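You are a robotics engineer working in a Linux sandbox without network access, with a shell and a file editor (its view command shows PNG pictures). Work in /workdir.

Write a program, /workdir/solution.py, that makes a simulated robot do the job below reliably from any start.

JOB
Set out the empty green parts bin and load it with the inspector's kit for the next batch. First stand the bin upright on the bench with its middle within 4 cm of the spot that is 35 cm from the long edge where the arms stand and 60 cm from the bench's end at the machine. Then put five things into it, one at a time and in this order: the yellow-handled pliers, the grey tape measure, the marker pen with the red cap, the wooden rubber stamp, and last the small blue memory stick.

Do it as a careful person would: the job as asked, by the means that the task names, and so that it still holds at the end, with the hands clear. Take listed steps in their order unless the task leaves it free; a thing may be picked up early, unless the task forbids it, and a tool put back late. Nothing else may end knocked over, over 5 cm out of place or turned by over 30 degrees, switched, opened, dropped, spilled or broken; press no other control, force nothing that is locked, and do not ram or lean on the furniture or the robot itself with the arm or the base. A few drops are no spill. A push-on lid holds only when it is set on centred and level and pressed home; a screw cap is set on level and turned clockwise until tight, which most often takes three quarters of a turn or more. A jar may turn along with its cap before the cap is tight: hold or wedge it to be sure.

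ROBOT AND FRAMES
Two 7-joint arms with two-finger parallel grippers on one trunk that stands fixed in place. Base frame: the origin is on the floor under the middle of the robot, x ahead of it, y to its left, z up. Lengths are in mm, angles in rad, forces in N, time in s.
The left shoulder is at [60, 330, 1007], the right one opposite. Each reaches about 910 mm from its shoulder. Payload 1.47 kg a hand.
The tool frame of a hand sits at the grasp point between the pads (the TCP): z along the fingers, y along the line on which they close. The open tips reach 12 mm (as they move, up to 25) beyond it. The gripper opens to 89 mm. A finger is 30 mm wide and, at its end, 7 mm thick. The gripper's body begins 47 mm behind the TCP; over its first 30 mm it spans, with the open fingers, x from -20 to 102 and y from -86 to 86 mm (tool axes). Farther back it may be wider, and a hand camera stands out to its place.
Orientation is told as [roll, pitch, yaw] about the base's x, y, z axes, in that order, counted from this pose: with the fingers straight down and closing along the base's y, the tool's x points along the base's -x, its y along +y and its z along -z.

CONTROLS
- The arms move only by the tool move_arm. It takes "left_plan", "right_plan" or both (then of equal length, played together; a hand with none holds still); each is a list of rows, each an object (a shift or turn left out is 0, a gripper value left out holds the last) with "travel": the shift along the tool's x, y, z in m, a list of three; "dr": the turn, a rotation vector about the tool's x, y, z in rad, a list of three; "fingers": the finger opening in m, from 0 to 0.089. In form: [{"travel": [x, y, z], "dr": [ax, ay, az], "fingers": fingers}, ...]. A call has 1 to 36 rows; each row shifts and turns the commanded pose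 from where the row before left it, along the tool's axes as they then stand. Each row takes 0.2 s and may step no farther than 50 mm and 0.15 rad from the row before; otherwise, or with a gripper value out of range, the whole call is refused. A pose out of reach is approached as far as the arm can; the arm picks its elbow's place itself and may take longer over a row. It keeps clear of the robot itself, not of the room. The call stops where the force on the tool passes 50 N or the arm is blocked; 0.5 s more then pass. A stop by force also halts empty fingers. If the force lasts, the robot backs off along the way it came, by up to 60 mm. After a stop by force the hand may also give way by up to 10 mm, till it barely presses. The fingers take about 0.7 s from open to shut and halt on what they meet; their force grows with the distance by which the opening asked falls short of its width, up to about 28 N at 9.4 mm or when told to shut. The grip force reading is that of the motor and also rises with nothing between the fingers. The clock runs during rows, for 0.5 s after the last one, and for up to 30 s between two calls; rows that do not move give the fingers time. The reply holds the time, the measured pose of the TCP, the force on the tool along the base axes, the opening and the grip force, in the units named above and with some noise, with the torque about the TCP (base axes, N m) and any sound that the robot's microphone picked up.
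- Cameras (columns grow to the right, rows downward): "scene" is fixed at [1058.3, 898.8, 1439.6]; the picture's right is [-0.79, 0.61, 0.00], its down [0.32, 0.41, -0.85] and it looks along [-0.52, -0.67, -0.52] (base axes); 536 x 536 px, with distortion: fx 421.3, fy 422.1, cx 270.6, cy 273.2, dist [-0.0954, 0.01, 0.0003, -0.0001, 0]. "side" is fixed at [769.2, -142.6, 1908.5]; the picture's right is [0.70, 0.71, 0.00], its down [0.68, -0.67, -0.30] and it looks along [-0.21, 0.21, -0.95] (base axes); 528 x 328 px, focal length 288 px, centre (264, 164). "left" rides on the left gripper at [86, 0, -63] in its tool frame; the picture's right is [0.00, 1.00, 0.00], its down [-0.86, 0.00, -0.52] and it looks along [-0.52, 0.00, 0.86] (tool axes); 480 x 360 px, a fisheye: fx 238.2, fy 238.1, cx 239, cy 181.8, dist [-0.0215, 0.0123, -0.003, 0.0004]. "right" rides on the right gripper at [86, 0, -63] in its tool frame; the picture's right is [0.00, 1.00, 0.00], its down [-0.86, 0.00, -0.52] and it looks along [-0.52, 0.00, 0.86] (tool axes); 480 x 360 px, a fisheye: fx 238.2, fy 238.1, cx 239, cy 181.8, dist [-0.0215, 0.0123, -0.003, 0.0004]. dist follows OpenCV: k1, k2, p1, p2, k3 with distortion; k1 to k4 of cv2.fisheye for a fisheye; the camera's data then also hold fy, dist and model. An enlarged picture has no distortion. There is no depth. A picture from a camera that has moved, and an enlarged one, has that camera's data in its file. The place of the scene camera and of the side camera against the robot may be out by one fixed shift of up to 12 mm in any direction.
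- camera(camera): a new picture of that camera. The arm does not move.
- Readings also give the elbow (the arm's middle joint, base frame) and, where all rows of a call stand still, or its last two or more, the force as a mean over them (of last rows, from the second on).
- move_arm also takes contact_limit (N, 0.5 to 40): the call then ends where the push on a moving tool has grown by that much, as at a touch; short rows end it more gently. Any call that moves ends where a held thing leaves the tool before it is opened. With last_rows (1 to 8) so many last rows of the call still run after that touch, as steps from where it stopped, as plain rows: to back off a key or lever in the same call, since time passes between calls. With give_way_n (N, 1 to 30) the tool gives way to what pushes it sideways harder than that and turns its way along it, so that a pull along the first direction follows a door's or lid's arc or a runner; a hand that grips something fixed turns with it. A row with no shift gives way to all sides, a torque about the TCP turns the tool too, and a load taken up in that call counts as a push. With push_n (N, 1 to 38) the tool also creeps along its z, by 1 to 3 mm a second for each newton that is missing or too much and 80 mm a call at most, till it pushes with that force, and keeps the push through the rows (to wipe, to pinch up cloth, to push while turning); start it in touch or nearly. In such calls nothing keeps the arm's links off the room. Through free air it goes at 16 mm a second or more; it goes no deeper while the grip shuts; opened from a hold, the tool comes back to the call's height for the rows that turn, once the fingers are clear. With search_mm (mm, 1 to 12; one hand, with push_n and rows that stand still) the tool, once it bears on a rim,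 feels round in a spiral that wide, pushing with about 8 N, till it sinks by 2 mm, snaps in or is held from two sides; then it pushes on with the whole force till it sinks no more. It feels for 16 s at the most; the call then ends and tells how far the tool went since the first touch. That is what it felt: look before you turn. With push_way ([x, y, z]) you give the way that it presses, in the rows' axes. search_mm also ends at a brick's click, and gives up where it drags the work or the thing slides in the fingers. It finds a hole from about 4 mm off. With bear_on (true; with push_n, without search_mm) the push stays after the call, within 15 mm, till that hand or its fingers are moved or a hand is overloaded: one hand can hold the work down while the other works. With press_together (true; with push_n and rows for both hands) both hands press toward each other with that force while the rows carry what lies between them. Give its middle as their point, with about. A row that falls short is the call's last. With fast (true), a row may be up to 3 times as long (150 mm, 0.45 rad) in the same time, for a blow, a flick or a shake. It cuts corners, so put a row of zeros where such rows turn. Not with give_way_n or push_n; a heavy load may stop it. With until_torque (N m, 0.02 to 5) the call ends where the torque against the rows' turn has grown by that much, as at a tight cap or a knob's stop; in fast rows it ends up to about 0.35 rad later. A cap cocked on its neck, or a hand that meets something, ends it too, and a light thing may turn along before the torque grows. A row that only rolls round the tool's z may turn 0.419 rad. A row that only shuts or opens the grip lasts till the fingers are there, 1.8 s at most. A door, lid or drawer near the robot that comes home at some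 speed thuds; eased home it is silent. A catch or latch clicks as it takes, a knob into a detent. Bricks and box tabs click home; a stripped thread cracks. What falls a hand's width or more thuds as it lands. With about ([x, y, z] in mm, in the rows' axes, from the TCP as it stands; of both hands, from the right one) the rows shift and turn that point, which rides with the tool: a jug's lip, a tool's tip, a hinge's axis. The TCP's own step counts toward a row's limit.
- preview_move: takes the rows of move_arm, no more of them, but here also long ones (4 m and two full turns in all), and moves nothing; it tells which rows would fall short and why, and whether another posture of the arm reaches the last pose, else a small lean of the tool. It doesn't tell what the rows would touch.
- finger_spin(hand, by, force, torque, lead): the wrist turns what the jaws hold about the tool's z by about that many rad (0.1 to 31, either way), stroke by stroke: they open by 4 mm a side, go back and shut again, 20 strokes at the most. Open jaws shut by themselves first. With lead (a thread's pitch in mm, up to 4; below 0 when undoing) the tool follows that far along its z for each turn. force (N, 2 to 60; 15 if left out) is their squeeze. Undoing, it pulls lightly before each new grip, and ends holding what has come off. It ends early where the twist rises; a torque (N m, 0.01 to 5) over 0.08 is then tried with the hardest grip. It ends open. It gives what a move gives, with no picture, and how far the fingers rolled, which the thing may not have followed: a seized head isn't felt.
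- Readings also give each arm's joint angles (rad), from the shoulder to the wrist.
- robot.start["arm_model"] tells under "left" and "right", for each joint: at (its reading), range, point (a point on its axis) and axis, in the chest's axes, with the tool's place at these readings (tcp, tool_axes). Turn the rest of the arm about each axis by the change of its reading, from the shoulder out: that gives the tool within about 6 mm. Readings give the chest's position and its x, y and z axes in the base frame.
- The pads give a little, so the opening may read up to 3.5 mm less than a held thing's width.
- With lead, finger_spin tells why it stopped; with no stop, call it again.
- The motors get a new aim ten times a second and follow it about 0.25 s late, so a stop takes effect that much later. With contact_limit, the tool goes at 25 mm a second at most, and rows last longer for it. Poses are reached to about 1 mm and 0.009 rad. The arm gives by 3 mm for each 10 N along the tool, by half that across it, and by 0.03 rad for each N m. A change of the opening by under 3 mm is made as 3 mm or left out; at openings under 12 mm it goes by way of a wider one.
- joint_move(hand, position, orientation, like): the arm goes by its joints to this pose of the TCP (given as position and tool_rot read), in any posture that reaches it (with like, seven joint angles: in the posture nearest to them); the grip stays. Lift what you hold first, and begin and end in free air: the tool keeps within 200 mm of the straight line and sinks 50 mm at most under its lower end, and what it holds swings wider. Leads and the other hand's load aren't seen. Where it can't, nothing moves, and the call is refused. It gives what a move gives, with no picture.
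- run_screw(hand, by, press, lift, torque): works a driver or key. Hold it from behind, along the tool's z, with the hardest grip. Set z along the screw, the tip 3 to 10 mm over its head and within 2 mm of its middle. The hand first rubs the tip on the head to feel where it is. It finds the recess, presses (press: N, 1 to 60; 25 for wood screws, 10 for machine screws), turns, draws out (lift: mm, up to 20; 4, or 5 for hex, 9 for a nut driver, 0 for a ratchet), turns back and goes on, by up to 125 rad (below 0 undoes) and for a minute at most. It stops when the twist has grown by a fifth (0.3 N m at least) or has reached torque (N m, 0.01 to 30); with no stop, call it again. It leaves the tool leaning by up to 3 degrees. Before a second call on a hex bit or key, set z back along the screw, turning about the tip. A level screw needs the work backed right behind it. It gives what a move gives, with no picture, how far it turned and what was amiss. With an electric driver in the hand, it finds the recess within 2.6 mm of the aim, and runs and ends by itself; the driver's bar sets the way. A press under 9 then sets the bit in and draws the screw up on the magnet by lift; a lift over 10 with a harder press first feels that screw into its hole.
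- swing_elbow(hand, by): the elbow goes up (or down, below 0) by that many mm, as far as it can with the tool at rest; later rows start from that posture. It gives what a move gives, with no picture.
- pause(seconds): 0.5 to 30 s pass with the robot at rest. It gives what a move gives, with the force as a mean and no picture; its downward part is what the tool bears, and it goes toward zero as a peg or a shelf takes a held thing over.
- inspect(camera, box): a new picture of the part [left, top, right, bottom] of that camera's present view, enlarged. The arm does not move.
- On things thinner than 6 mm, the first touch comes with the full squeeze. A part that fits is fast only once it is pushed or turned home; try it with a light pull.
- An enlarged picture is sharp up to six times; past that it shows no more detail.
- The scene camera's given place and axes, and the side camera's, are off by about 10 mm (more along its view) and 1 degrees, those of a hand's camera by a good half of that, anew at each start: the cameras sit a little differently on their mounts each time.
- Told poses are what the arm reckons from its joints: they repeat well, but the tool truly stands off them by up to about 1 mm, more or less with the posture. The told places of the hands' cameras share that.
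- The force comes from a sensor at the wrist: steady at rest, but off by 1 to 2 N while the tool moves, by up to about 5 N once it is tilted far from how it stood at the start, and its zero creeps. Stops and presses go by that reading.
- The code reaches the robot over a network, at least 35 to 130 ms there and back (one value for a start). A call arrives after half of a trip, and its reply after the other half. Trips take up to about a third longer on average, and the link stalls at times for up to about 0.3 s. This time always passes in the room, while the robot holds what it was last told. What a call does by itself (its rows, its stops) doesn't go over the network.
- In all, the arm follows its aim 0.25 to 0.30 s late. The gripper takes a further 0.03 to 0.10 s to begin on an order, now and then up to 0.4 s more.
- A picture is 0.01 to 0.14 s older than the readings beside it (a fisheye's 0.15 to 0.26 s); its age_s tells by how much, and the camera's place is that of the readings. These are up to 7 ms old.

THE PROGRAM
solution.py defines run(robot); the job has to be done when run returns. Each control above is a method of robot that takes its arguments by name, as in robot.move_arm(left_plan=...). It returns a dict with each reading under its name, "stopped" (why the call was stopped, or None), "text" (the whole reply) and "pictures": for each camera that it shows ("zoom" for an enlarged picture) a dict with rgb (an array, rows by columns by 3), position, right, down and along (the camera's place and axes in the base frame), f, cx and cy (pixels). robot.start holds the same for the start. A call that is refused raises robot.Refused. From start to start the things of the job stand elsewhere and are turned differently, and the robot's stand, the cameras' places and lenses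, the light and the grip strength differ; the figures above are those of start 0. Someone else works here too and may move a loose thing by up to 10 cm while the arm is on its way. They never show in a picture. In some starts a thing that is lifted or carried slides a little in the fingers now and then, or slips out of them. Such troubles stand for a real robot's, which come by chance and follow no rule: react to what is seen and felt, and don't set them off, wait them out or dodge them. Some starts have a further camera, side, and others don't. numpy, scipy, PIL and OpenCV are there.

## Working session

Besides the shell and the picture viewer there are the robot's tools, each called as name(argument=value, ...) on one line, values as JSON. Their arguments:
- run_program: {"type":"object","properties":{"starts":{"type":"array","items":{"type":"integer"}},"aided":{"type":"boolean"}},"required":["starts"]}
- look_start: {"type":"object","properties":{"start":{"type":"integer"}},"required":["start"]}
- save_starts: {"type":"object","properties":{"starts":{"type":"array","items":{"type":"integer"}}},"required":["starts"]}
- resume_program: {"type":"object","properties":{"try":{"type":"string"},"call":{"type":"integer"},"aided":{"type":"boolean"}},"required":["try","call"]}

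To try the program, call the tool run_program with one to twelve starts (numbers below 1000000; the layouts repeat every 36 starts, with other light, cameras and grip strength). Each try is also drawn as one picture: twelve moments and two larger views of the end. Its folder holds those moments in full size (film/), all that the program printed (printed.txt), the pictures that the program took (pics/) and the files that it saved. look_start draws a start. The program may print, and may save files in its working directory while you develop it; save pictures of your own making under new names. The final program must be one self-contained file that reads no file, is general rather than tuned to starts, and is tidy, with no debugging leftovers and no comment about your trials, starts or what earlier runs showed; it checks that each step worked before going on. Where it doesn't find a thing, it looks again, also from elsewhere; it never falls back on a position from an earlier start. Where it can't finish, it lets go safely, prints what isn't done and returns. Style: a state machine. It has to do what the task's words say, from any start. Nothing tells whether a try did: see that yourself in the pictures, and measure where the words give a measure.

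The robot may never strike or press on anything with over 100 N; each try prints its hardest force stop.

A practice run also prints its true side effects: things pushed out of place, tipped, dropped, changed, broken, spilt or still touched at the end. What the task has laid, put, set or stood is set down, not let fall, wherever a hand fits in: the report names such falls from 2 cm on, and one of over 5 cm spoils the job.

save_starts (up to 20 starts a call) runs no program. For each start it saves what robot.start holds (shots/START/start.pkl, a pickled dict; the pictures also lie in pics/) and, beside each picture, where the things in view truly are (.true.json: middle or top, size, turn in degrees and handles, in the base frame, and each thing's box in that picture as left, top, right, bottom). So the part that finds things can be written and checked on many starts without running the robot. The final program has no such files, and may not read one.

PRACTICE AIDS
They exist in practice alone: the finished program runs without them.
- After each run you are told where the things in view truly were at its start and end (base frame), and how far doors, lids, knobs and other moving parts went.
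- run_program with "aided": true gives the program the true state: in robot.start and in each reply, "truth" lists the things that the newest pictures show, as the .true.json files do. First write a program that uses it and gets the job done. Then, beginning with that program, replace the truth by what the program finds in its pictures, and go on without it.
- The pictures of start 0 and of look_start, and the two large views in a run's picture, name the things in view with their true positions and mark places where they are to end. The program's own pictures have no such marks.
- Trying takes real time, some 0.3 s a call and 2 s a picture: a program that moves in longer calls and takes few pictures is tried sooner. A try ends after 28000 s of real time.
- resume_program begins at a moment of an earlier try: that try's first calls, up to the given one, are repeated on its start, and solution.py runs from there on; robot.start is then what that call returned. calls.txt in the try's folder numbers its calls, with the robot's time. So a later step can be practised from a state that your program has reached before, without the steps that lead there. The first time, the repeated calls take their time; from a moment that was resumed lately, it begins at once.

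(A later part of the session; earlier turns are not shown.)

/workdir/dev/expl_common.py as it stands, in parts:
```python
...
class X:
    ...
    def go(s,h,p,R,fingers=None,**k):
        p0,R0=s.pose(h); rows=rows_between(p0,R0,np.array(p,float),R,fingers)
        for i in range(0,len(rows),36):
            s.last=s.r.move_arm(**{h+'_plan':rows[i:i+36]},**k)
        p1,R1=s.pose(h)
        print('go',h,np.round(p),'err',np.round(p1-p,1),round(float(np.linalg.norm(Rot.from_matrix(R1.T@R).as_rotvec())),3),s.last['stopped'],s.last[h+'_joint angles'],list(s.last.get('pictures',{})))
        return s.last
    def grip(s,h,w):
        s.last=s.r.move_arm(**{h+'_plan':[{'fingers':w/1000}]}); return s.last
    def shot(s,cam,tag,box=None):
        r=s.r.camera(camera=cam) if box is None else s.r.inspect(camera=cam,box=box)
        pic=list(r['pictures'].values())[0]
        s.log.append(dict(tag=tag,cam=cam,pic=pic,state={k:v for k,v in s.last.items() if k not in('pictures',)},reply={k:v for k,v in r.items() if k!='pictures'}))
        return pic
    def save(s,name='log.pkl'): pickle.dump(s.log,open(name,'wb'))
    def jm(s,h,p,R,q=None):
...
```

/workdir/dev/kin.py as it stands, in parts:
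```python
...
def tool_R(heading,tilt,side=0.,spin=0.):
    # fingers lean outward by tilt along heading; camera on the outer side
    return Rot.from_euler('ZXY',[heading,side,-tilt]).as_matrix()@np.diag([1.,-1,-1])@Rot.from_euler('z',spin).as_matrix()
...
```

View /tmp/m.png

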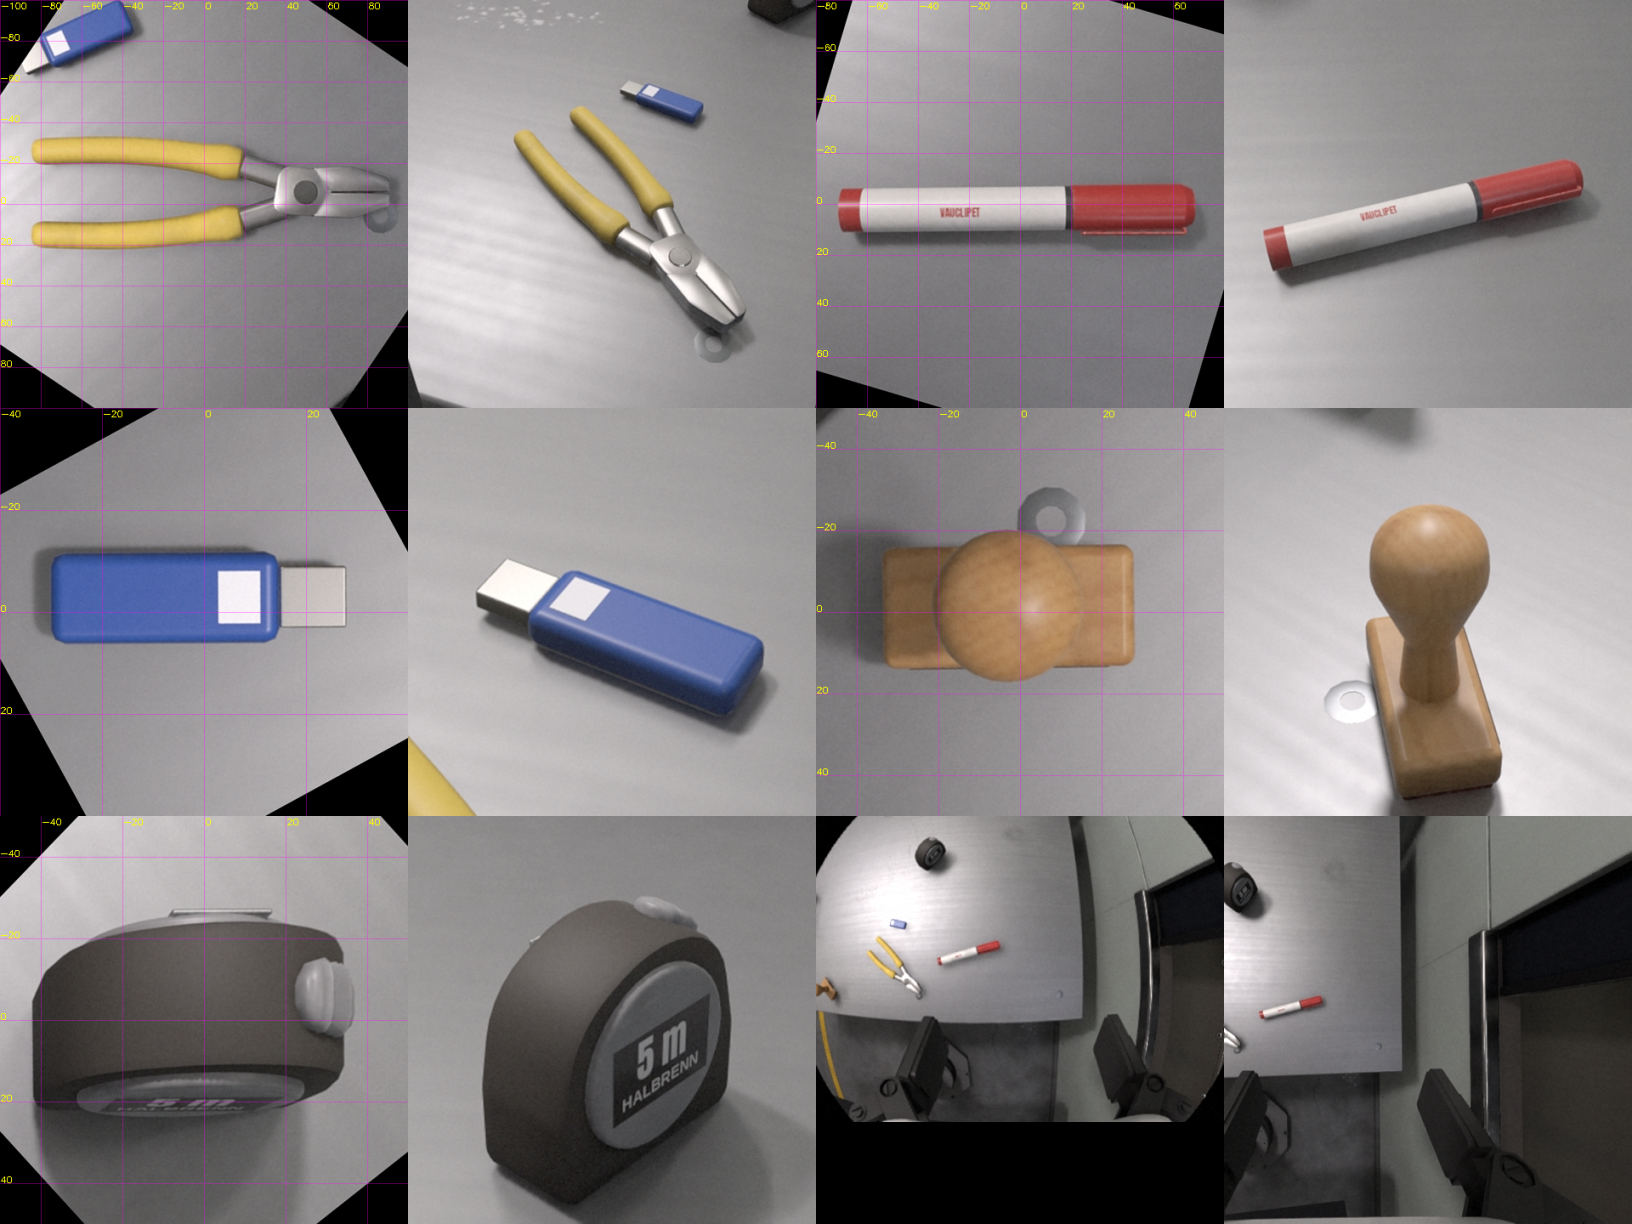

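```bash
cd /workdir; grep '^hd' runs/005_start0/printed.txt | awk '{print $2,$4,$6,$8,($0~/every row/?"ok":"NO")}' | sort -k4 -n | paste - - - -
cat > dev/e4.py <<'E'
def run(robot):
    x=X(robot)
    def truth(cam='side'):
        r=robot.camera(camera=cam); T={t['name']:t for t in r['truth']}
        for n,t in T.items():
            if n in('parts bin','pliers','tape measure','marker pen','rubber stamp','memory stick'): print('   ',n,t['centre'],t['yaw'],t['tilt'],t['foot_top_z'])
        return T
    def F(h):
        x.last=robot.pause(seconds=1.0); print('   F',x.last[h+'_ft_force'],x.last[h+'_torque'],x.last[h+'_gripper_width'],x.last[h+'_grip_force'])
    # support function of the hand: touch the bench with tilts
    x.jm('right',[450,-200,1100],tool_R(0.3,0.2))
    x.grip('right',20)
    P=np.array([700,-480,0.])
    for tl,spin in [(0,0),(0.6,0),(1.0,0),(1.2,0)]:
        R=tool_R(-0.2,tl,0,spin)
        x.go('right',P+[0,0,800],R)
        r=x.go('right',P+[0,0,725],R,contact_limit=3)
        print('touch',tl,spin,r['right_position'],r['right_ft_force'],r['right_torque']); F('right')
        x.go('right',P+[0,0,800],R)
    x.go('right',[550,-400,1000],tool_R(0,0.2),89)
    # bin: pinch the near side wall with the left hand
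    x.jm('left',[500,450,1100],tool_R(0,0.2))
    R=tool_R(-np.pi/2,0)
    x.go('left',[714,313,950],R,40); F('left')
    x.go('left',[714,313,832],R,contact_limit=5)
    x.grip('left',0); F('left'); truth()
    x.go('left',[714,313,950],R); F('left'); truth(); x.shot('scene','lift')
    x.go('left',[680,250,950],tool_R(-0.6,0)); F('left'); truth()
    x.go('left',[714,313,950],R)
    r=x.go('left',[714,313,825],R,contact_limit=2); F('left'); truth()
    x.grip('left',40); x.go('left',[714,313,950],R); truth()
    x.go('left',[450,600,1100],tool_R(0.5,0))
    # drop tests
    def pick(c,yaw,tilt,w,h,name):
        R=tool_R(yaw,tilt); tip=np.array([c[0],c[1],720+h+16*abs(np.sin(tilt))]); p=tip-25*R[:,2]
        x.go('right',p+[0,0,100],R,w); F('right'); x.go('right',p,R,contact_limit=6); x.grip('right',0); x.go('right',p+[0,0,100],R); print(name);F('right'); truth()
        return p,R
    p,R=pick([640,-344],np.radians(-75),0,45,2,'pen')
    R2=tool_R(np.radians(-75),0.6); x.go('right',p+[0,0,80],R2); x.go('right',p+[0,0,0],R2,contact_limit=1.5); F('right'); truth(); x.grip('right',45); x.go('right',p+[0,0,120],R2); truth()
    a=np.radians(-129)
    p,R=pick([607+10*np.cos(a),-163+10*np.sin(a)],np.radians(51),0,70,2,'pliers')
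    x.go('right',p+[0,0,30],R); x.grip('right',70);x.go('right',p+[0,0,120],R); truth()
    p,R=pick([559,62],np.radians(48),0,60,50,'stamp')
    R2=tool_R(np.radians(48),0.7); x.go('right',p+[40,0,40],R2); x.go('right',p+[40,0,-20],R2,contact_limit=1.5); F('right'); truth(); x.grip('right',60); x.go('right',p+[0,0,120],R2); truth()
    x.save()
E
cat dev/kin.py dev/cam.py dev/expl_common.py dev/e4.py > solution.py
```

```text
-0.12 0.88 856.5 637.0 ok	1.07 0.14 726.5 637.2 ok	1.03 0.07 719.5 637.3 ok	-0.72 1.04 834.0 638.1 ok
-0.17 1.06 873.5 641.2 ok	-0.64 0.88 846.5 641.3 ok	-0.32 0.09 736.5 641.5 ok	0.13 0.89 869.5 641.8 ok
0.93 0.25 751.0 641.8 ok	-0.72 0.10 735.5 642.0 ok	-0.63 0.96 839.0 642.7 ok	0.00 0.98 883.0 643.2 ok
0.76 0.69 818.5 643.4 ok	-0.43 0.65 837.0 643.8 ok	0.23 0.93 862.0 644.1 ok	-0.01 0.58 843.0 644.3 ok
0.00 0.60 840.5 644.5 ok	0.29 1.09 885.5 645.2 ok	1.03 0.48 772.5 646.0 ok	-0.55 0.95 864.0 646.2 ok
0.00 0.15 757.5 646.5 ok	-0.25 1.00 878.0 647.6 ok	-1.18 0.85 772.5 647.8 ok	0.00 0.74 866.5 648.3 ok
0.00 1.08 884.5 649.0 ok	-0.61 0.16 756.0 650.3 ok	-0.14 1.02 867.0 650.6 ok	0.00 0.94 867.0 650.6 NO
0.51 1.03 860.5 650.6 NO	0.40 1.05 885.5 651.0 NO	-1.13 0.79 774.0 651.2 ok	-0.17 0.54 841.5 651.5 NO
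0.00 0.05 738.5 652.3 NO	-0.84 1.07 842.0 652.4 NO	-1.10 0.90 789.5 652.6 NO	-0.65 0.69 829.5 652.7 NO
1.19 0.35 756.0 653.6 NO	0.00 0.80 877.5 654.7 NO	0.06 0.58 846.0 655.6 NO	1.12 0.02 730.0 655.6 NO
```

run_program(starts=[0], aided=true)

```text
start 0: the program ran to its end; ended at 143 s after 80 calls; force stops 0; side effects: pliers was let fall 3 cm into its place; picture: runs/006_start0/film.png
truly, at the start (base frame, mm): parts bin middle [788.0, 313.0, 782.0], turned 0.0 degrees; robot bench top [1000.0, 85.0, 720.0], turned 180.0 degrees; pliers middle [607.0, -163.0, 728.0], turned -129.0 degrees; tape measure middle [879.0, -241.0, 753.0], turned -36.0 degrees; marker pen middle [640.0, -344.0, 729.0], turned -75.0 degrees; rubber stamp middle [559.0, 62.0, 759.0], turned 48.0 degrees; memory stick middle [714.0, -165.0, 724.0], turned 75.0 degrees
truly, at the end (base frame, mm): parts bin middle [786.0, 314.0, 782.0], turned 0.0 degrees; robot bench top [1000.0, 85.0, 720.0], turned 180.0 degrees; pliers middle [601.0, -155.0, 728.0], turned -132.0 degrees; tape measure middle [879.0, -241.0, 753.0], turned -36.0 degrees; marker pen middle [643.0, -361.0, 729.0], turned -74.0 degrees; rubber stamp middle [637.0, 104.0, 759.0], turned 48.0 degrees; memory stick middle [714.0, -165.0, 724.0], turned 75.0 degrees
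  0.4] 0.003 None [-0.101, 0.449, 0.445, 1.789, -0.232, 0.956, -0.449] []
    parts bin [786.0, 314.0, 782.0] 0.0 0 [720.0, 845.0]
    pliers [601.0, -155.0, 728.0] -132.0 1 [718.0, 737.0]
    tape measure [879.0, -241.0, 753.0] -36.0 1 [720.0, 787.0]
    marker pen [643.0, -361.0, 729.0] -74.0 0 [720.0, 738.0]
    rubber stamp [559.0, 62.0, 759.0] 48.0 0 [720.0, 798.0]
    memory stick [714.0, -165.0, 724.0] 75.0 0 [720.0, 729.0]
go right [559.  62. 895.] err [ 0.5 -0.7  0.1] 0.003 None [0.346, 0.675, 0.457, 1.36, -0.307, 1.175, -0.005] []
   F [-0.3, 0.1, -0.2] [0.0, -0.04, 0.0] 60.2 0.0
go right [559.  62. 795.] err [ 0.6  0.2 -0.1] 0.004 None [0.34, 0.805, 0.44, 1.452, -0.38, 0.969, 0.037] []
go right [559.  62. 895.] err [-0.7 -0.6  0.6] 0.008 None [0.337, 0.679, 0.471, 1.36, -0.316, 1.182, 0.009] []
stamp
   F [-0.1, 0.1, -0.7] [-0.01, -0.02, 0.0] 31.4 27.8
    parts bin [786.0, 314.0, 782.0] 0.0 0 [720.0, 845.0]
    pliers [601.0, -155.0, 728.0] -132.0 1 [718.0, 737.0]
    tape measure [879.0, -241.0, 753.0] -36.0 1 [720.0, 787.0]
    marker pen [643.0, -361.0, 729.0] -74.0 0 [720.0, 738.0]
    rubber stamp [559.0, 61.0, 860.0] 48.0 0 [821.0, 899.0]
    memory stick [714.0, -165.0, 724.0] 75.0 0 [720.0, 729.0]
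go right [599.  62. 835.] err [0.3 0.2 0.3] 0.003 None [0.202, 0.627, 0.374, 1.979, -0.417, -0.096, 0.026] []
go right [599.  62. 775.] err [ 0.2  0.3 21.1] 0.003 stopped in row 2 (right hand): the force on the tool changed by as much as was asked; the commanded pose now lies on the row's line, as far along as the tool got [0.276, 0.71, 0.286, 1.96, -0.412, -0.18, 0.024] []
   F [0.0, 0.0, 0.5] [0.01, 0.0, -0.03] 31.4 27.8
    parts bin [786.0, 314.0, 782.0] 0.0 0 [720.0, 845.0]
    pliers [601.0, -155.0, 728.0] -132.0 1 [718.0, 737.0]
    tape measure [879.0, -241.0, 753.0] -36.0 1 [720.0, 787.0]
    marker pen [643.0, -361.0, 729.0] -74.0 0 [720.0, 738.0]
    rubber stamp [615.0, 79.0, 769.0] 48.0 40 [719.0, 818.0]
    memory stick [714.0, -165.0, 724.0] 75.0 0 [720.0, 729.0]
go right [559.  62. 915.] err [ 0.9 -0.5  0.1] 0.003 None [0.035, 0.386, 0.593, 2.117, -0.354, 0.024, 0.031] []
    parts bin [786.0, 314.0, 782.0] 0.0 0 [720.0, 845.0]
    pliers [601.0, -155.0, 728.0] -132.0 1 [718.0, 737.0]
    tape measure [879.0, -241.0, 753.0] -36.0 1 [720.0, 787.0]
    marker pen [643.0, -361.0, 729.0] -74.0 0 [720.0, 738.0]
    rubber stamp [637.0, 104.0, 759.0] 48.0 0 [720.0, 798.0]
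    memory stick [714.0, -165.0, 724.0] 75.0 0 [720.0, 729.0]
```

```bash
cd /workdir; cut -c1-150 runs/006_start0/printed.txt | awk '/^go/{print substr($0,1,95);next} /^    /{if(last[$1]!=$0)print; last[$1]=$0; next} {print}' | head -95
```

```text
jm right [ 450 -200 1100] ik [ 0.32 -0.39  0.    2.1  -0.01  1.23  0.03] 0.0 0.0 err [ 0.  -0.2  0.1] 0.005 None [0.323, -0.386, 0.0, 2.096, -0.003, 1
go right [ 700. -480.  800.] err [1.1 0.5 1.6] 0.004 None [-0.072, 0.84, -0.23, 1.311, 0.199, 1
go right [ 700. -480.  725.] err [ 0.6  0.1 20.2] 0.003 stopped in row 2 (right hand): the forc
touch 0 0 [700.6, -479.9, 745.2] [-0.4, 0.1, 0.7] [0.01, 0.0, 0.0]
   F [0.0, 0.0, 0.2] [0.01, -0.01, 0.0] 19.5 0.0
go right [ 700. -480.  800.] err [-1.4  0.2 -1.2] 0.006 None [-0.08, 0.841, -0.22, 1.311, 0.195
go right [ 700. -480.  800.] err [ 1.  -0.3 -0.1] 0.009 None [-0.213, 0.625, 0.033, 1.963, 0.38
go right [ 700. -480.  725.] err [ 0.3 -0.5 24.4] 0.004 stopped in row 2 (right hand): the forc
touch 0.6 0 [700.3, -480.5, 749.4] [-0.2, -0.2, 0.7] [0.03, 0.05, 0.0]
   F [-0.1, -0.1, 0.4] [0.04, 0.04, 0.0] 19.5 0.0
go right [ 700. -480.  800.] err [-0.6  0.2 -0.7] 0.004 None [-0.195, 0.623, 0.014, 1.969, 0.37
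go right [ 700. -480.  800.] err [-0.1 -0.9  0.7] 0.009 None [-0.56, 0.82, 0.394, 2.093, 0.112,
go right [ 700. -480.  725.] err [-0.4 -0.6 21.1] 0.003 stopped in row 2 (right hand): the forc
touch 1.0 0 [699.6, -480.6, 746.1] [0.1, 0.1, 0.9] [0.05, 0.05, 0.02]
   F [0.0, -0.2, 0.1] [0.04, 0.03, 0.02] 19.5 0.0
go right [ 700. -480.  800.] err [-0.4 -0.1 -0.2] 0.005 None [-0.529, 0.817, 0.37, 2.093, 0.134
go right [ 700. -480.  800.] err [ 0.7  0.  -0.1] 0.007 None [-0.55, 0.965, 0.372, 2.051, -0.00
go right [ 700. -480.  725.] err [ 0.1  0.7 18. ] 0.002 stopped in row 2 (right hand): the forc
touch 1.2 0 [700.1, -479.3, 743.0] [-0.5, -0.3, 0.7] [0.04, 0.02, 0.01]
   F [-0.1, -0.1, 0.2] [0.05, 0.02, 0.04] 19.5 0.1
go right [ 700. -480.  800.] err [ 0.  -0.1 -0.4] 0.002 None [-0.545, 0.965, 0.361, 2.051, -0.0
go right [ 550 -400 1000] err [-0.1  0.5  0.4] 0.004 None [-0.314, -0.08, 0.157, 2.089, 0.054, 
jm left [ 500  450 1100] ik [-0.3  -0.23  0.    1.96  0.06  1.22 -0.31] 0.0 0.0 err [-0.3  0.2  0.7] 0.003 None [-0.222, -0.234, -0.065, 1.958, 0.044,
go left [714 313 950] err [-0.2  0.2 -0.9] 0.007 None [-0.079, 0.705, 0.175, 1.098, -0.113, 1.3
   F [-0.1, 0.2, 0.2] [-0.03, -0.01, 0.01] 40.0 0.0
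go left [714 313 832] err [ 0.5 -0.6  0. ] 0.005 None [-0.087, 0.778, 0.166, 1.314, -0.134, 1.0
   F [0.0, -1.1, 0.3] [0.02, -0.22, -0.16] 3.2 25.1
    parts bin [788.0, 313.0, 783.0] 0.0 0 [720.0, 845.0]
    pliers [607.0, -163.0, 728.0] -129.0 1 [718.0, 737.0]
    tape measure [879.0, -241.0, 753.0] -36.0 1 [720.0, 787.0]
    marker pen [640.0, -344.0, 729.0] -75.0 0 [720.0, 738.0]
    rubber stamp [559.0, 62.0, 759.0] 48.0 0 [720.0, 798.0]
    memory stick [714.0, -165.0, 724.0] 75.0 0 [720.0, 729.0]
go left [714 313 950] err [1.3 0.6 1.1] 0.01 None [-0.079, 0.714, 0.18, 1.075, -0.12, 1.37, -1.
   F [0.2, 0.2, -3.3] [-0.05, 0.27, -0.01] 2.9 25.3
    parts bin [786.0, 315.0, 898.0] 0.0 3 [833.0, 964.0]
go left [680 250 950] err [-0.4  0.6 -0.8] 0.011 None [0.091, 0.552, 0.051, 1.337, -0.021, 1.24
   F [0.0, 0.2, -3.2] [-0.22, 0.12, 0.0] 2.9 25.7
    parts bin [721.0, 310.0, 897.0] 55.0 2 [830.0, 963.0]
go left [714 313 950] err [-0.8 -0.2 -0.5] 0.013 None [-0.084, 0.693, 0.185, 1.119, -0.126, 1.3
go left [714 313 825] err [-0.7  0.1 11.8] 0.002 stopped in row 3 (left hand): the force on the
   F [-0.1, 0.4, -2.4] [-0.02, 0.16, 0.0] 2.9 25.7
    parts bin [785.0, 314.0, 785.0] 0.0 2 [720.0, 850.0]
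go left [714 313 950] err [-0.1  0.  -1.5] 0.006 None [-0.091, 0.702, 0.194, 1.107, -0.126, 1.3
    parts bin [786.0, 314.0, 782.0] 0.0 0 [720.0, 845.0]
go left [ 450  600 1100] err [ 0.1 -0.2  0.9] 0.008 None [-0.398, -0.014, -0.208, 1.674, 0.002,
go right [ 640. -344.  847.] err [ 0.4 -0.2  0.3] 0.006 None [-0.105, 0.499, 0.096, 1.721, -0.0
   F [-0.2, 0.0, -0.1] [0.0, -0.02, -0.01] 45.1 0.1
go right [ 640. -344.  747.] err [0.2 0.1 0. ] 0.003 None [-0.087, 0.672, 0.072, 1.766, -0.072,
go right [ 640. -344.  847.] err [-0.9 -0.4  0.4] 0.004 None [-0.089, 0.49, 0.075, 1.735, -0.04
pen
   F [-0.2, 0.1, -0.5] [0.0, -0.03, 0.0] 16.6 28.0
    marker pen [639.0, -345.0, 829.0] -75.0 2 [820.0, 839.0]
go right [ 640. -344.  827.] err [ 0.4 -0.5  0.6] 0.007 None [0.293, 0.525, -0.162, 1.836, -0.7
go right [ 640. -344.  747.] err [-0.1  1.1 32.1] 0.002 stopped in row 2 (right hand): the forc
   F [-0.2, 0.0, -0.1] [0.03, -0.02, 0.03] 16.6 28.4
    marker pen [641.0, -353.0, 764.0] -75.0 34 [719.0, 810.0]
go right [ 640. -344.  867.] err [ 0.2 -0.4  0.4] 0.003 None [0.304, 0.457, -0.164, 1.822, -0.6
    marker pen [643.0, -361.0, 729.0] -74.0 0 [720.0, 738.0]
go right [ 601. -171.  847.] err [-0.2 -0.3 -0.3] 0.005 None [-0.08, 0.482, 0.419, 1.799, -0.24
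   F [-0.3, 0.4, -0.1] [-0.05, -0.04, 0.0] 70.4 0.1
go right [ 601. -171.  747.] err [ 0.1  0.4 -0.1] 0.005 None [-0.033, 0.66, 0.349, 1.838, -0.32
go right [ 601. -171.  847.] err [-0.6 -0.3 -2.6] 0.008 None [-0.101, 0.489, 0.443, 1.803, -0.2
pliers
   F [-0.2, 0.1, -2.2] [-0.04, 0.0, 0.0] 48.6 28.1
    pliers [601.0, -157.0, 823.0] -132.0 1 [814.0, 833.0]
go right [ 601. -171.  777.] err [0.6 0.4 0.1] 0.003 None [-0.066, 0.607, 0.393, 1.833, -0.318,
go right [ 601. -171.  867.] err [-0.8 -0.3  0.4] 0.003 None [-0.101, 0.449, 0.445, 1.789, -0.2
    pliers [601.0, -155.0, 728.0] -132.0 1 [718.0, 737.0]
go right [559.  62. 895.] err [ 0.5 -0.7  0.1] 0.003 None [0.346, 0.675, 0.457, 1.36, -0.307, 1
   F [-0.3, 0.1, -0.2] [0.0, -0.04, 0.0] 60.2 0.0
go right [559.  62. 795.] err [ 0.6  0.2 -0.1] 0.004 None [0.34, 0.805, 0.44, 1.452, -0.38, 0.9
go right [559.  62. 895.] err [-0.7 -0.6  0.6] 0.008 None [0.337, 0.679, 0.471, 1.36, -0.316, 1
stamp
   F [-0.1, 0.1, -0.7] [-0.01, -0.02, 0.0] 31.4 27.8
    rubber stamp [559.0, 61.0, 860.0] 48.0 0 [821.0, 899.0]
go right [599.  62. 835.] err [0.3 0.2 0.3] 0.003 None [0.202, 0.627, 0.374, 1.979, -0.417, -0.
go right [599.  62. 775.] err [ 0.2  0.3 21.1] 0.003 stopped in row 2 (right hand): the force o
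   F [0.0, 0.0, 0.5] [0.01, 0.0, -0.03] 31.4 27.8
    rubber stamp [615.0, 79.0, 769.0] 48.0 40 [719.0, 818.0]
go right [559.  62. 915.] err [ 0.9 -0.5  0.1] 0.003 None [0.035, 0.386, 0.593, 2.117, -0.354, 
    rubber stamp [637.0, 104.0, 759.0] 48.0 0 [720.0, 798.0]
```

```bash
mkdir -p /workdir/dev/src && cd /workdir/dev/src && cat > 10_geometry.py <<'E'
"""Stand the green parts bin on its spot and load it with the inspector's kit.

The hand cameras measure the bench and fit shape models to the things. A planner picks, for each
carry, a grip and a place that are in reach and clear, by way of a rest on the bench where one
carry can't do it. A state machine runs the carries and checks each of them.
Lengths are in mm, angles in rad, and poses are 4 x 4 matrices in the base frame.
"""
from dataclasses import dataclass, field
from enum import Enum, auto
from functools import lru_cache
from itertools import product

import cv2
import numpy as np
from scipy.ndimage import map_coordinates, maximum_filter1d
from scipy.optimize import least_squares
from scipy.spatial.transform import Rotation

# ---------------------------------------------------------------- the job

BIN, PLIERS, TAPE, PEN, STAMP, STICK = (
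    "parts bin", "pliers", "tape measure", "marker pen", "rubber stamp", "memory stick")
KIT = (PLIERS, TAPE, PEN, STAMP, STICK)
SPOT_FROM_EDGE, SPOT_FROM_END, SPOT_TOLERANCE = 350.0, 600.0, 40.0

# ---------------------------------------------------------------- poses

X, Y, Z = np.eye(3)
FINGERS_DOWN = np.diag([1.0, -1.0, -1.0])  # tool x ahead
TOLD_ZERO = np.diag([-1.0, 1.0, -1.0])  # the tool's axes at a told orientation of zero


def unit(v):
    return v / np.linalg.norm(v, axis=-1, keepdims=True)


def wrap(angle):
    return (angle + np.pi) % (2 * np.pi) - np.pi


def turn(axis, angle):
    """Rotation matrices about an axis, for one angle or many."""
    return Rotation.from_rotvec(np.multiply.outer(angle, axis)).as_matrix()


def vector(x, y, z):
    return np.stack(np.broadcast_arrays(x, y, z), -1).astype(float)


def pose(rotation=np.eye(3), position=np.zeros(3)):
    rotation, position = np.asarray(rotation), np.asarray(position)
    result = np.zeros(np.broadcast_shapes(rotation.shape[:-2], position.shape[:-1]) + (4, 4))
    result[..., :3, :3], result[..., :3, 3], result[..., 3, 3] = rotation, position, 1.0
    return result


def place(poses, points):
    """Points given in a body's frame, placed by one pose or many."""
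    return points @ np.swapaxes(poses[..., :3, :3], -1, -2) + poses[..., None, :3, 3]


def raised(poses, height):
    return pose(position=vector(0, 0, height)) @ poses


def heading(direction):
    return np.arctan2(direction[..., 1], direction[..., 0])


def level(angle):
    """The level direction with this heading."""
    return vector(np.cos(angle), np.sin(angle), 0)


# ---------------------------------------------------------------- shapes

def outline(corners, step=7.0, closed=True):
    """Points along the lines that join the corners."""
    corners = np.asarray(corners, float)
    ends = np.roll(corners, -1, 0) if closed else corners[1:]
    lines = [np.linspace(a, b, int(np.linalg.norm(b - a) / step) + 2) for a, b in zip(corners, ends)]
    return np.unique(np.vstack(lines).round(2), axis=0)


def loft(*rings, step=7.0):
    """Points on the edges of the solid that runs through these rings of corners."""
    lines = [outline(ring, step) for ring in rings]
    lines += [outline(line, step, closed=False) for line in zip(*rings)]
    return np.unique(np.vstack(lines), axis=0)


def rectangle(x, y, z):
    return [(x[0], y[0], z), (x[1], y[0], z), (x[1], y[1], z), (x[0], y[1], z)]


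def block(x, y, z, step=7.0):
    return loft(rectangle(x, y, z[0]), rectangle(x, y, z[1]), step=step)


def ring(axis, centre, radius, count=12):
    """Corners of a circle about the x or z axis."""
    return turn(axis, np.arange(count) * 2 * np.pi / count) @ (Y * radius) + centre


def rod(*sections):
    """A round body along x; each section is (x, y, radius)."""
    return loft(*[ring(X, (x, y, 0), radius) for x, y, radius in sections], step=12.0)


def lathed(*sections):
    """A round body along z; each section is (z, radius)."""
    return loft(*[ring(Z, (0, 0, z), radius, 16) for z, radius in sections], step=12.0)


def mirrored(points):
    return points * (1, -1, 1)


@dataclass(frozen=True)
class Grip:
    """Where the pads close on a thing, in the thing's frame."""
    point: tuple
    axis: tuple  # the line on which the fingers close
    width: float
    low: float  # height of the pads' lowest corner over the support
    slide: float  # how far the grip may shift along the thing
    round: bool = False  # any level closing line will do


@dataclass
class Rest:
    """One way in which a thing lies on a level top."""
    rotation: np.ndarray
    grips: tuple
    steady: bool = True  # it settles this way even when set down askew


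@dataclass
class Model:
    """A thing's convex parts, each with the colour that it is known by, and how it is handled."""
    colour: str
    coloured: list
    plain: list
    rests: list
    weight: float  # N
    points: np.ndarray = field(init=False)

    def __post_init__(self):
        self.points = np.vstack(self.coloured + self.plain)

    def resting(self, rest, x, y, yaw, support):
        """Its pose when it rests on a top of that height."""
        height = support - (self.points @ rest.rotation[2]).min()
        return pose(turn(Z, yaw) @ rest.rotation, vector(x, y, height))


# The bin's x runs from its low front to its back.
BIN_HALF, BIN_FOOT, BIN_WALL = np.array([116.5, 74.0]), np.array([113.0, 70.5]), 3.0
BIN_HEIGHT, BIN_LIP, BIN_MOUTH = 125.0, 67.0, 65.0


def bin_model():
    (a, b), (foot_a, foot_b), top, wall = BIN_HALF, BIN_FOOT, BIN_HEIGHT / 2, BIN_WALL
    lip_a = foot_a + (a - foot_a) * BIN_LIP / BIN_HEIGHT

    def slab(x_foot, y_foot, x_top, y_top, z_top=top):
        return loft(rectangle(x_foot, y_foot, -top), rectangle(x_top, y_top, z_top), step=12.0)

    side = slab((-foot_a, foot_a), (foot_b - wall, foot_b), (-a, a), (b - wall, b))
    post = slab((-foot_a, wall - foot_a), (BIN_MOUTH, foot_b), (-a, wall - a), (BIN_MOUTH, b))
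    back = slab((foot_a - wall, foot_a), (-foot_b, foot_b), (a - 12, a), (-b, b))
    lip = slab((-foot_a, wall - foot_a), (-foot_b, foot_b), (-lip_a, wall - lip_a), (-foot_b, foot_b),
               BIN_LIP - top)
    floor = slab((-foot_a, foot_a), (-foot_b, foot_b), (-foot_a, foot_a), (-foot_b, foot_b), wall - top)
    grips = tuple(Grip((0, sign * (b - 2), top), Y, wall, 92, 35) for sign in (1, -1))
    parts = [side, mirrored(side), post, mirrored(post), back, lip, floor]
    return Model("green", parts, [], [Rest(np.eye(3), grips)], 3.3)


def pliers_model():
    tail = rod((-87, 20.5, 4.5), (-84, 20.5, 6.0), (-45, 20.5, 6.3))
    neck = rod((-45, 20.5, 6.3), (-15, 18, 7.0), (8, 14.5, 7.4), (15, 14, 6.3))
    shank = rod((15, 13, 5), (31, 7, 5))
    head = block((31, 68), (-12.5, 12.5), (-7.5, 7.5))
    nose = block((68, 87), (-9, 9), (-6, 6))
    grips = (Grip((49, 0, 0), Y, 25, 2, 3),)
    return Model("yellow", [tail, neck, mirrored(tail), mirrored(neck)],
                 [shank, mirrored(shank), head, nose], [Rest(np.eye(3), grips)], 2.1)


def tape_model():
    arc = np.linspace(0, np.pi, 13)
    profile = [(34 * np.cos(a), 33.5 * np.sin(a)) for a in arc] + [(-35.5, -30), (-33, -33.5), (33, -33.5), (35.5, -30)]
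    case = loft(*[[(x, y, z) for x, z in profile] for y in (-15.5, 15.5)], step=10.0)
    standing = Rest(np.eye(3), (Grip((0, 0, 5), Y, 33, 26, 8), Grip((0, 0, -8), X, 71, 8, 2)), steady=False)
    lying = Rest(turn(X, np.pi / 2), (Grip((0, 0, 0), Z, 67, 8, 3), Grip((0, 0, -5), X, 70, 8, 3)))
    return Model("dark", [case], [], [standing, lying], 2.0)


def pen_model():
    cap = rod((20, 0, 9), (63, 0, 9), (67.5, 0, 6.5))
    end = rod((-67.5, 0, 8), (-59, 0, 8.3))
    barrel = rod((-59, 0, 8.5), (20, 0, 8.5))
    return Model("red", [cap, end], [barrel], [Rest(np.eye(3), (Grip((0, 0, 0), Y, 17, 2, 28),))], 0.3)


def stamp_model():
    foot = block((-31, 31), (-15, 15), (-39, -19))
    neck = lathed((-19, 8), (-2, 7))
    knob = lathed((-2, 7), (8, 10), (17, 14.5), (25, 16), (32, 13.5), (37, 8), (39, 2))
    standing = Rest(np.eye(3), (Grip((0, 0, 24), Y, 32, 48, 0, round=True),), steady=False)
    by_knob = Grip((0, 0, 22), X, 32, 3, 2)
    on_side = Rest(turn(X, np.pi / 2), (Grip((24, 0, -29), Z, 20, 6, 3), Grip((-24, 0, -29), Z, 20, 6, 3), by_knob))
    on_end = Rest(turn(Y, np.radians(109)), (Grip((0, 0, -25), Y, 30, 12, 4),))
    return Model("wood", [foot, neck, knob], [], [standing, on_side, on_end], 0.5)


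def stick_model():
    body = block((-29, 16), (-8.7, 8.7), (-4.5, 4.5))
    plug = block((16, 29), (-6, 6), (-2.3, 2.3))
    flat = Rest(np.eye(3), (Grip((-6, 0, 0), Y, 18, 1.5, 7), Grip((0, 0, 0), X, 58, 1.5, 1)))
    return Model("blue", [body], [plug], [flat], 0.1)


MODELS = {BIN: bin_model(), PLIERS: pliers_model(), TAPE: tape_model(), PEN: pen_model(),
          STAMP: stamp_model(), STICK: stick_model()}


@dataclass
class Thing:
    name: str
    rest: Rest
    pose: np.ndarray

    @property
    def model(self):
        return MODELS[self.name]

    @property
    def centre(self):
        return self.pose[:3, 3]

    @property
    def yaw(self):
        return heading(self.pose[:3, :3] @ self.rest.rotation[0])

    @property
    def points(self):
        return place(self.pose, self.model.points)

    @property
    def parts(self):
        return [place(self.pose, part) for part in self.model.coloured + self.model.plain]

    def at(self, new_pose):
        return Thing(self.name, self.rest, new_pose)


# ---------------------------------------------------------------- the arms

SHOULDER = {"left": np.array([60.0, 330.0, 1007.0]), "right": np.array([60.0, -330.0, 1007.0])}
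WRIST_BACK, WRIST_OFFSET, WRIST_REACH, WRIST_NEAREST, WRIST_RADIUS = 247.0, 76.0, 647.0, 290.0, 55.0
SPIN_LIMIT = 2.85
FULL_OPEN, PAD_HALF, PAD_LENGTH = 89.0, 15.5, 40.0
CAMERA_PLACE, CAMERA_LEAN = np.array([86.0, 0.0, -63.0]), 0.542


def link_angle(opening):
    return np.arcsin((opening / 2 - 9) / 55)


def tip_depth(opening):
    """How far the finger tips reach beyond the TCP."""
    return 55 * np.cos(link_angle(opening)) - 29.6


@lru_cache(maxsize=None)
def hand_parts(opening):
    """Convex parts of the hand in the tool frame; the first two are the pads."""
    half, tip, angle = opening / 2, tip_depth(opening), link_angle(opening)

    def knuckle(radius, lead):
        return 35 + radius * np.sin(angle + lead), -91 + radius * np.cos(angle + lead)

    def section(z, x, y):
        return [(sx * a, sy * b, z) for sx, sy, order in ((1, 1, 1), (-1, 1, -1), (-1, -1, 1), (1, -1, -1))
                for a, b in ((x, y - 12), (x - 9, y))[::order]]

    pad = block((-PAD_HALF, PAD_HALF), (half, half + 7), (tip - PAD_LENGTH, tip), 10.0)
    backing = block((-8, 8), (half + 7, half + 14), (tip - PAD_LENGTH, tip - 8), 10.0)
    side_view = [(half + 4, tip - 42), (half + 17, tip - 42), knuckle(60, 0.1), knuckle(56.5, 0.49), (45, -85), (14, -70)]
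    linkage = loft(*[[(x, y, z) for y, z in side_view] for x in (-8, 8)], step=9.0)
    body = loft(section(-47, 22, 46), section(-55, 25, 52), section(-100, 31, 51), section(-147, 38, 46), step=10.0)
    flange = loft(ring(Z, (0, 0, -150), 40, 10), ring(Z, (0, 0, -290), 42, 10), step=30.0)
    camera = block((75, 109), (-12, 12), (-98, -65), 12.0)
    bracket = outline([(35, 0, -118), (80, 0, -88), (35, 0, -125)], 12.0)
    back_box = block((-57, -34), (-16, 16), (-119, -82), 10.0)
    return [pad, mirrored(pad), backing, mirrored(backing), linkage, mirrored(linkage), body, flange,
            camera, bracket, back_box]


@lru_cache(maxsize=None)
def hand_points(opening):
    return np.vstack(hand_parts(opening))


def wrist_of(side, tools):
    """Where the wrist joint stands when the arm reaches out for these tool poses."""
    along = tools[..., :3, 2]
    back = tools[..., :3, 3] - WRIST_BACK * along
    out = back - SHOULDER[side]
    return back - WRIST_OFFSET * unit(out - along * (out * along).sum(-1, keepdims=True))


def reach_left(side, tools):
    """How far the wrist is from the end of its reach."""
    distance = np.linalg.norm(wrist_of(side, tools) - SHOULDER[side], axis=-1)
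    return np.minimum(WRIST_REACH - distance, distance - WRIST_NEAREST)


def lean_and_spin(side, tools):
    """The tool's lean from straight down (a rotation vector) and its spin from 'camera outward'."""
    along = tools[..., :3, 2]
    axis = np.cross(-Z, along)
    sine = np.linalg.norm(axis, axis=-1, keepdims=True) + 1e-9
    lean = axis / sine * np.arctan2(sine, -along[..., 2:])
    upright = np.swapaxes(Rotation.from_rotvec(lean).as_matrix(), -1, -2) @ tools[..., :3, :3]
    return lean, wrap(heading(upright[..., 0]) - heading(tools[..., :3, 3] - SHOULDER[side]))


def tool_pose(side, position, lean, spin):
    yaw = heading(position - SHOULDER[side]) + spin
    return pose(Rotation.from_rotvec(lean).as_matrix() @ turn(Z, yaw) @ FINGERS_DOWN, position)


def within_reach(side, tools):
    """The poses, drawn in toward the shoulder where they are out of reach."""
    for _ in range(4):
        out = wrist_of(side, tools) - SHOULDER[side]
        excess = np.maximum(np.linalg.norm(out, axis=-1, keepdims=True) - WRIST_REACH + 2, 0)
        tools = pose(position=-excess * unit(out * (1, 1, 0))) @ tools
    return tools


class Obstacles:
    """Things as upright prisms, so that what is clear of them can also rise straight up."""

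    def __init__(self, parts):
        rows = []
        for part in parts:
            (x, y), (length, width), angle = cv2.minAreaRect(part[:, :2].astype(np.float32))
            rows.append((x, y, np.cos(np.radians(angle)), np.sin(np.radians(angle)), length / 2, width / 2, part[:, 2].max()))
        self.prisms = np.array(rows, np.float32).reshape(-1, 7)

    def clearance(self, points, far=40.0):
        """The least distance of each set of points from the prisms: below 0 inside, at most `far`."""
        x, y, z = (np.ascontiguousarray(points[..., i], np.float32) for i in range(3))
        least = np.full(x.shape[:-1], far)
        lowest = z.reshape(-1, z.shape[-1]).min(0)
        for cx, cy, cos, sin, length, width, top in self.prisms:
            low = lowest < top + far
            span = np.hypot(length, width) + far
            if not low.any() or cx + span < x.min() or cx - span > x.max() or cy + span < y.min() or cy - span > y.max():
                continue
            dx, dy = x[..., low] - cx, y[..., low] - cy
            a, b, c = np.abs(dx * cos + dy * sin) - length, np.abs(dy * cos - dx * sin) - width, z[..., low] - top
            outside = np.sqrt(np.maximum(a, 0) ** 2 + np.maximum(b, 0) ** 2 + np.maximum(c, 0) ** 2)
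            least = np.minimum(least, (outside + np.minimum(np.maximum(np.maximum(a, b), c), 0)).min(-1))
        return least
E
cd /workdir; python3 - <<'E'
exec(open('dev/src/10_geometry.py').read())
for n,m in MODELS.items(): print(n,len(m.points),np.ptp(m.points,axis=0))
print([len(p) for p in hand_parts(25)],len(hand_points(25)), [np.abs(hand_points(w)[:,1]).max() for w in (0,20,25,32,38,89)],tip_depth(89),tip_depth(20))
E
```

```text
parts bin 632 [233. 148. 125.]
pliers 460 [174.   53.6  15. ]
tape measure 109 [71. 31. 67.]
marker pen 192 [135.  18.  18.]
rubber stamp 224 [62. 32. 78.]
memory stick 60 [58.  17.4  9. ]
[36, 36, 24, 24, 54, 54, 202, 60, 32, 11, 40] 573 [np.float64(53.07), np.float64(62.49), np.float64(64.71), np.float64(67.72), np.float64(70.21), np.float64(87.49)] 12.408927622589935 25.39090833947008
```

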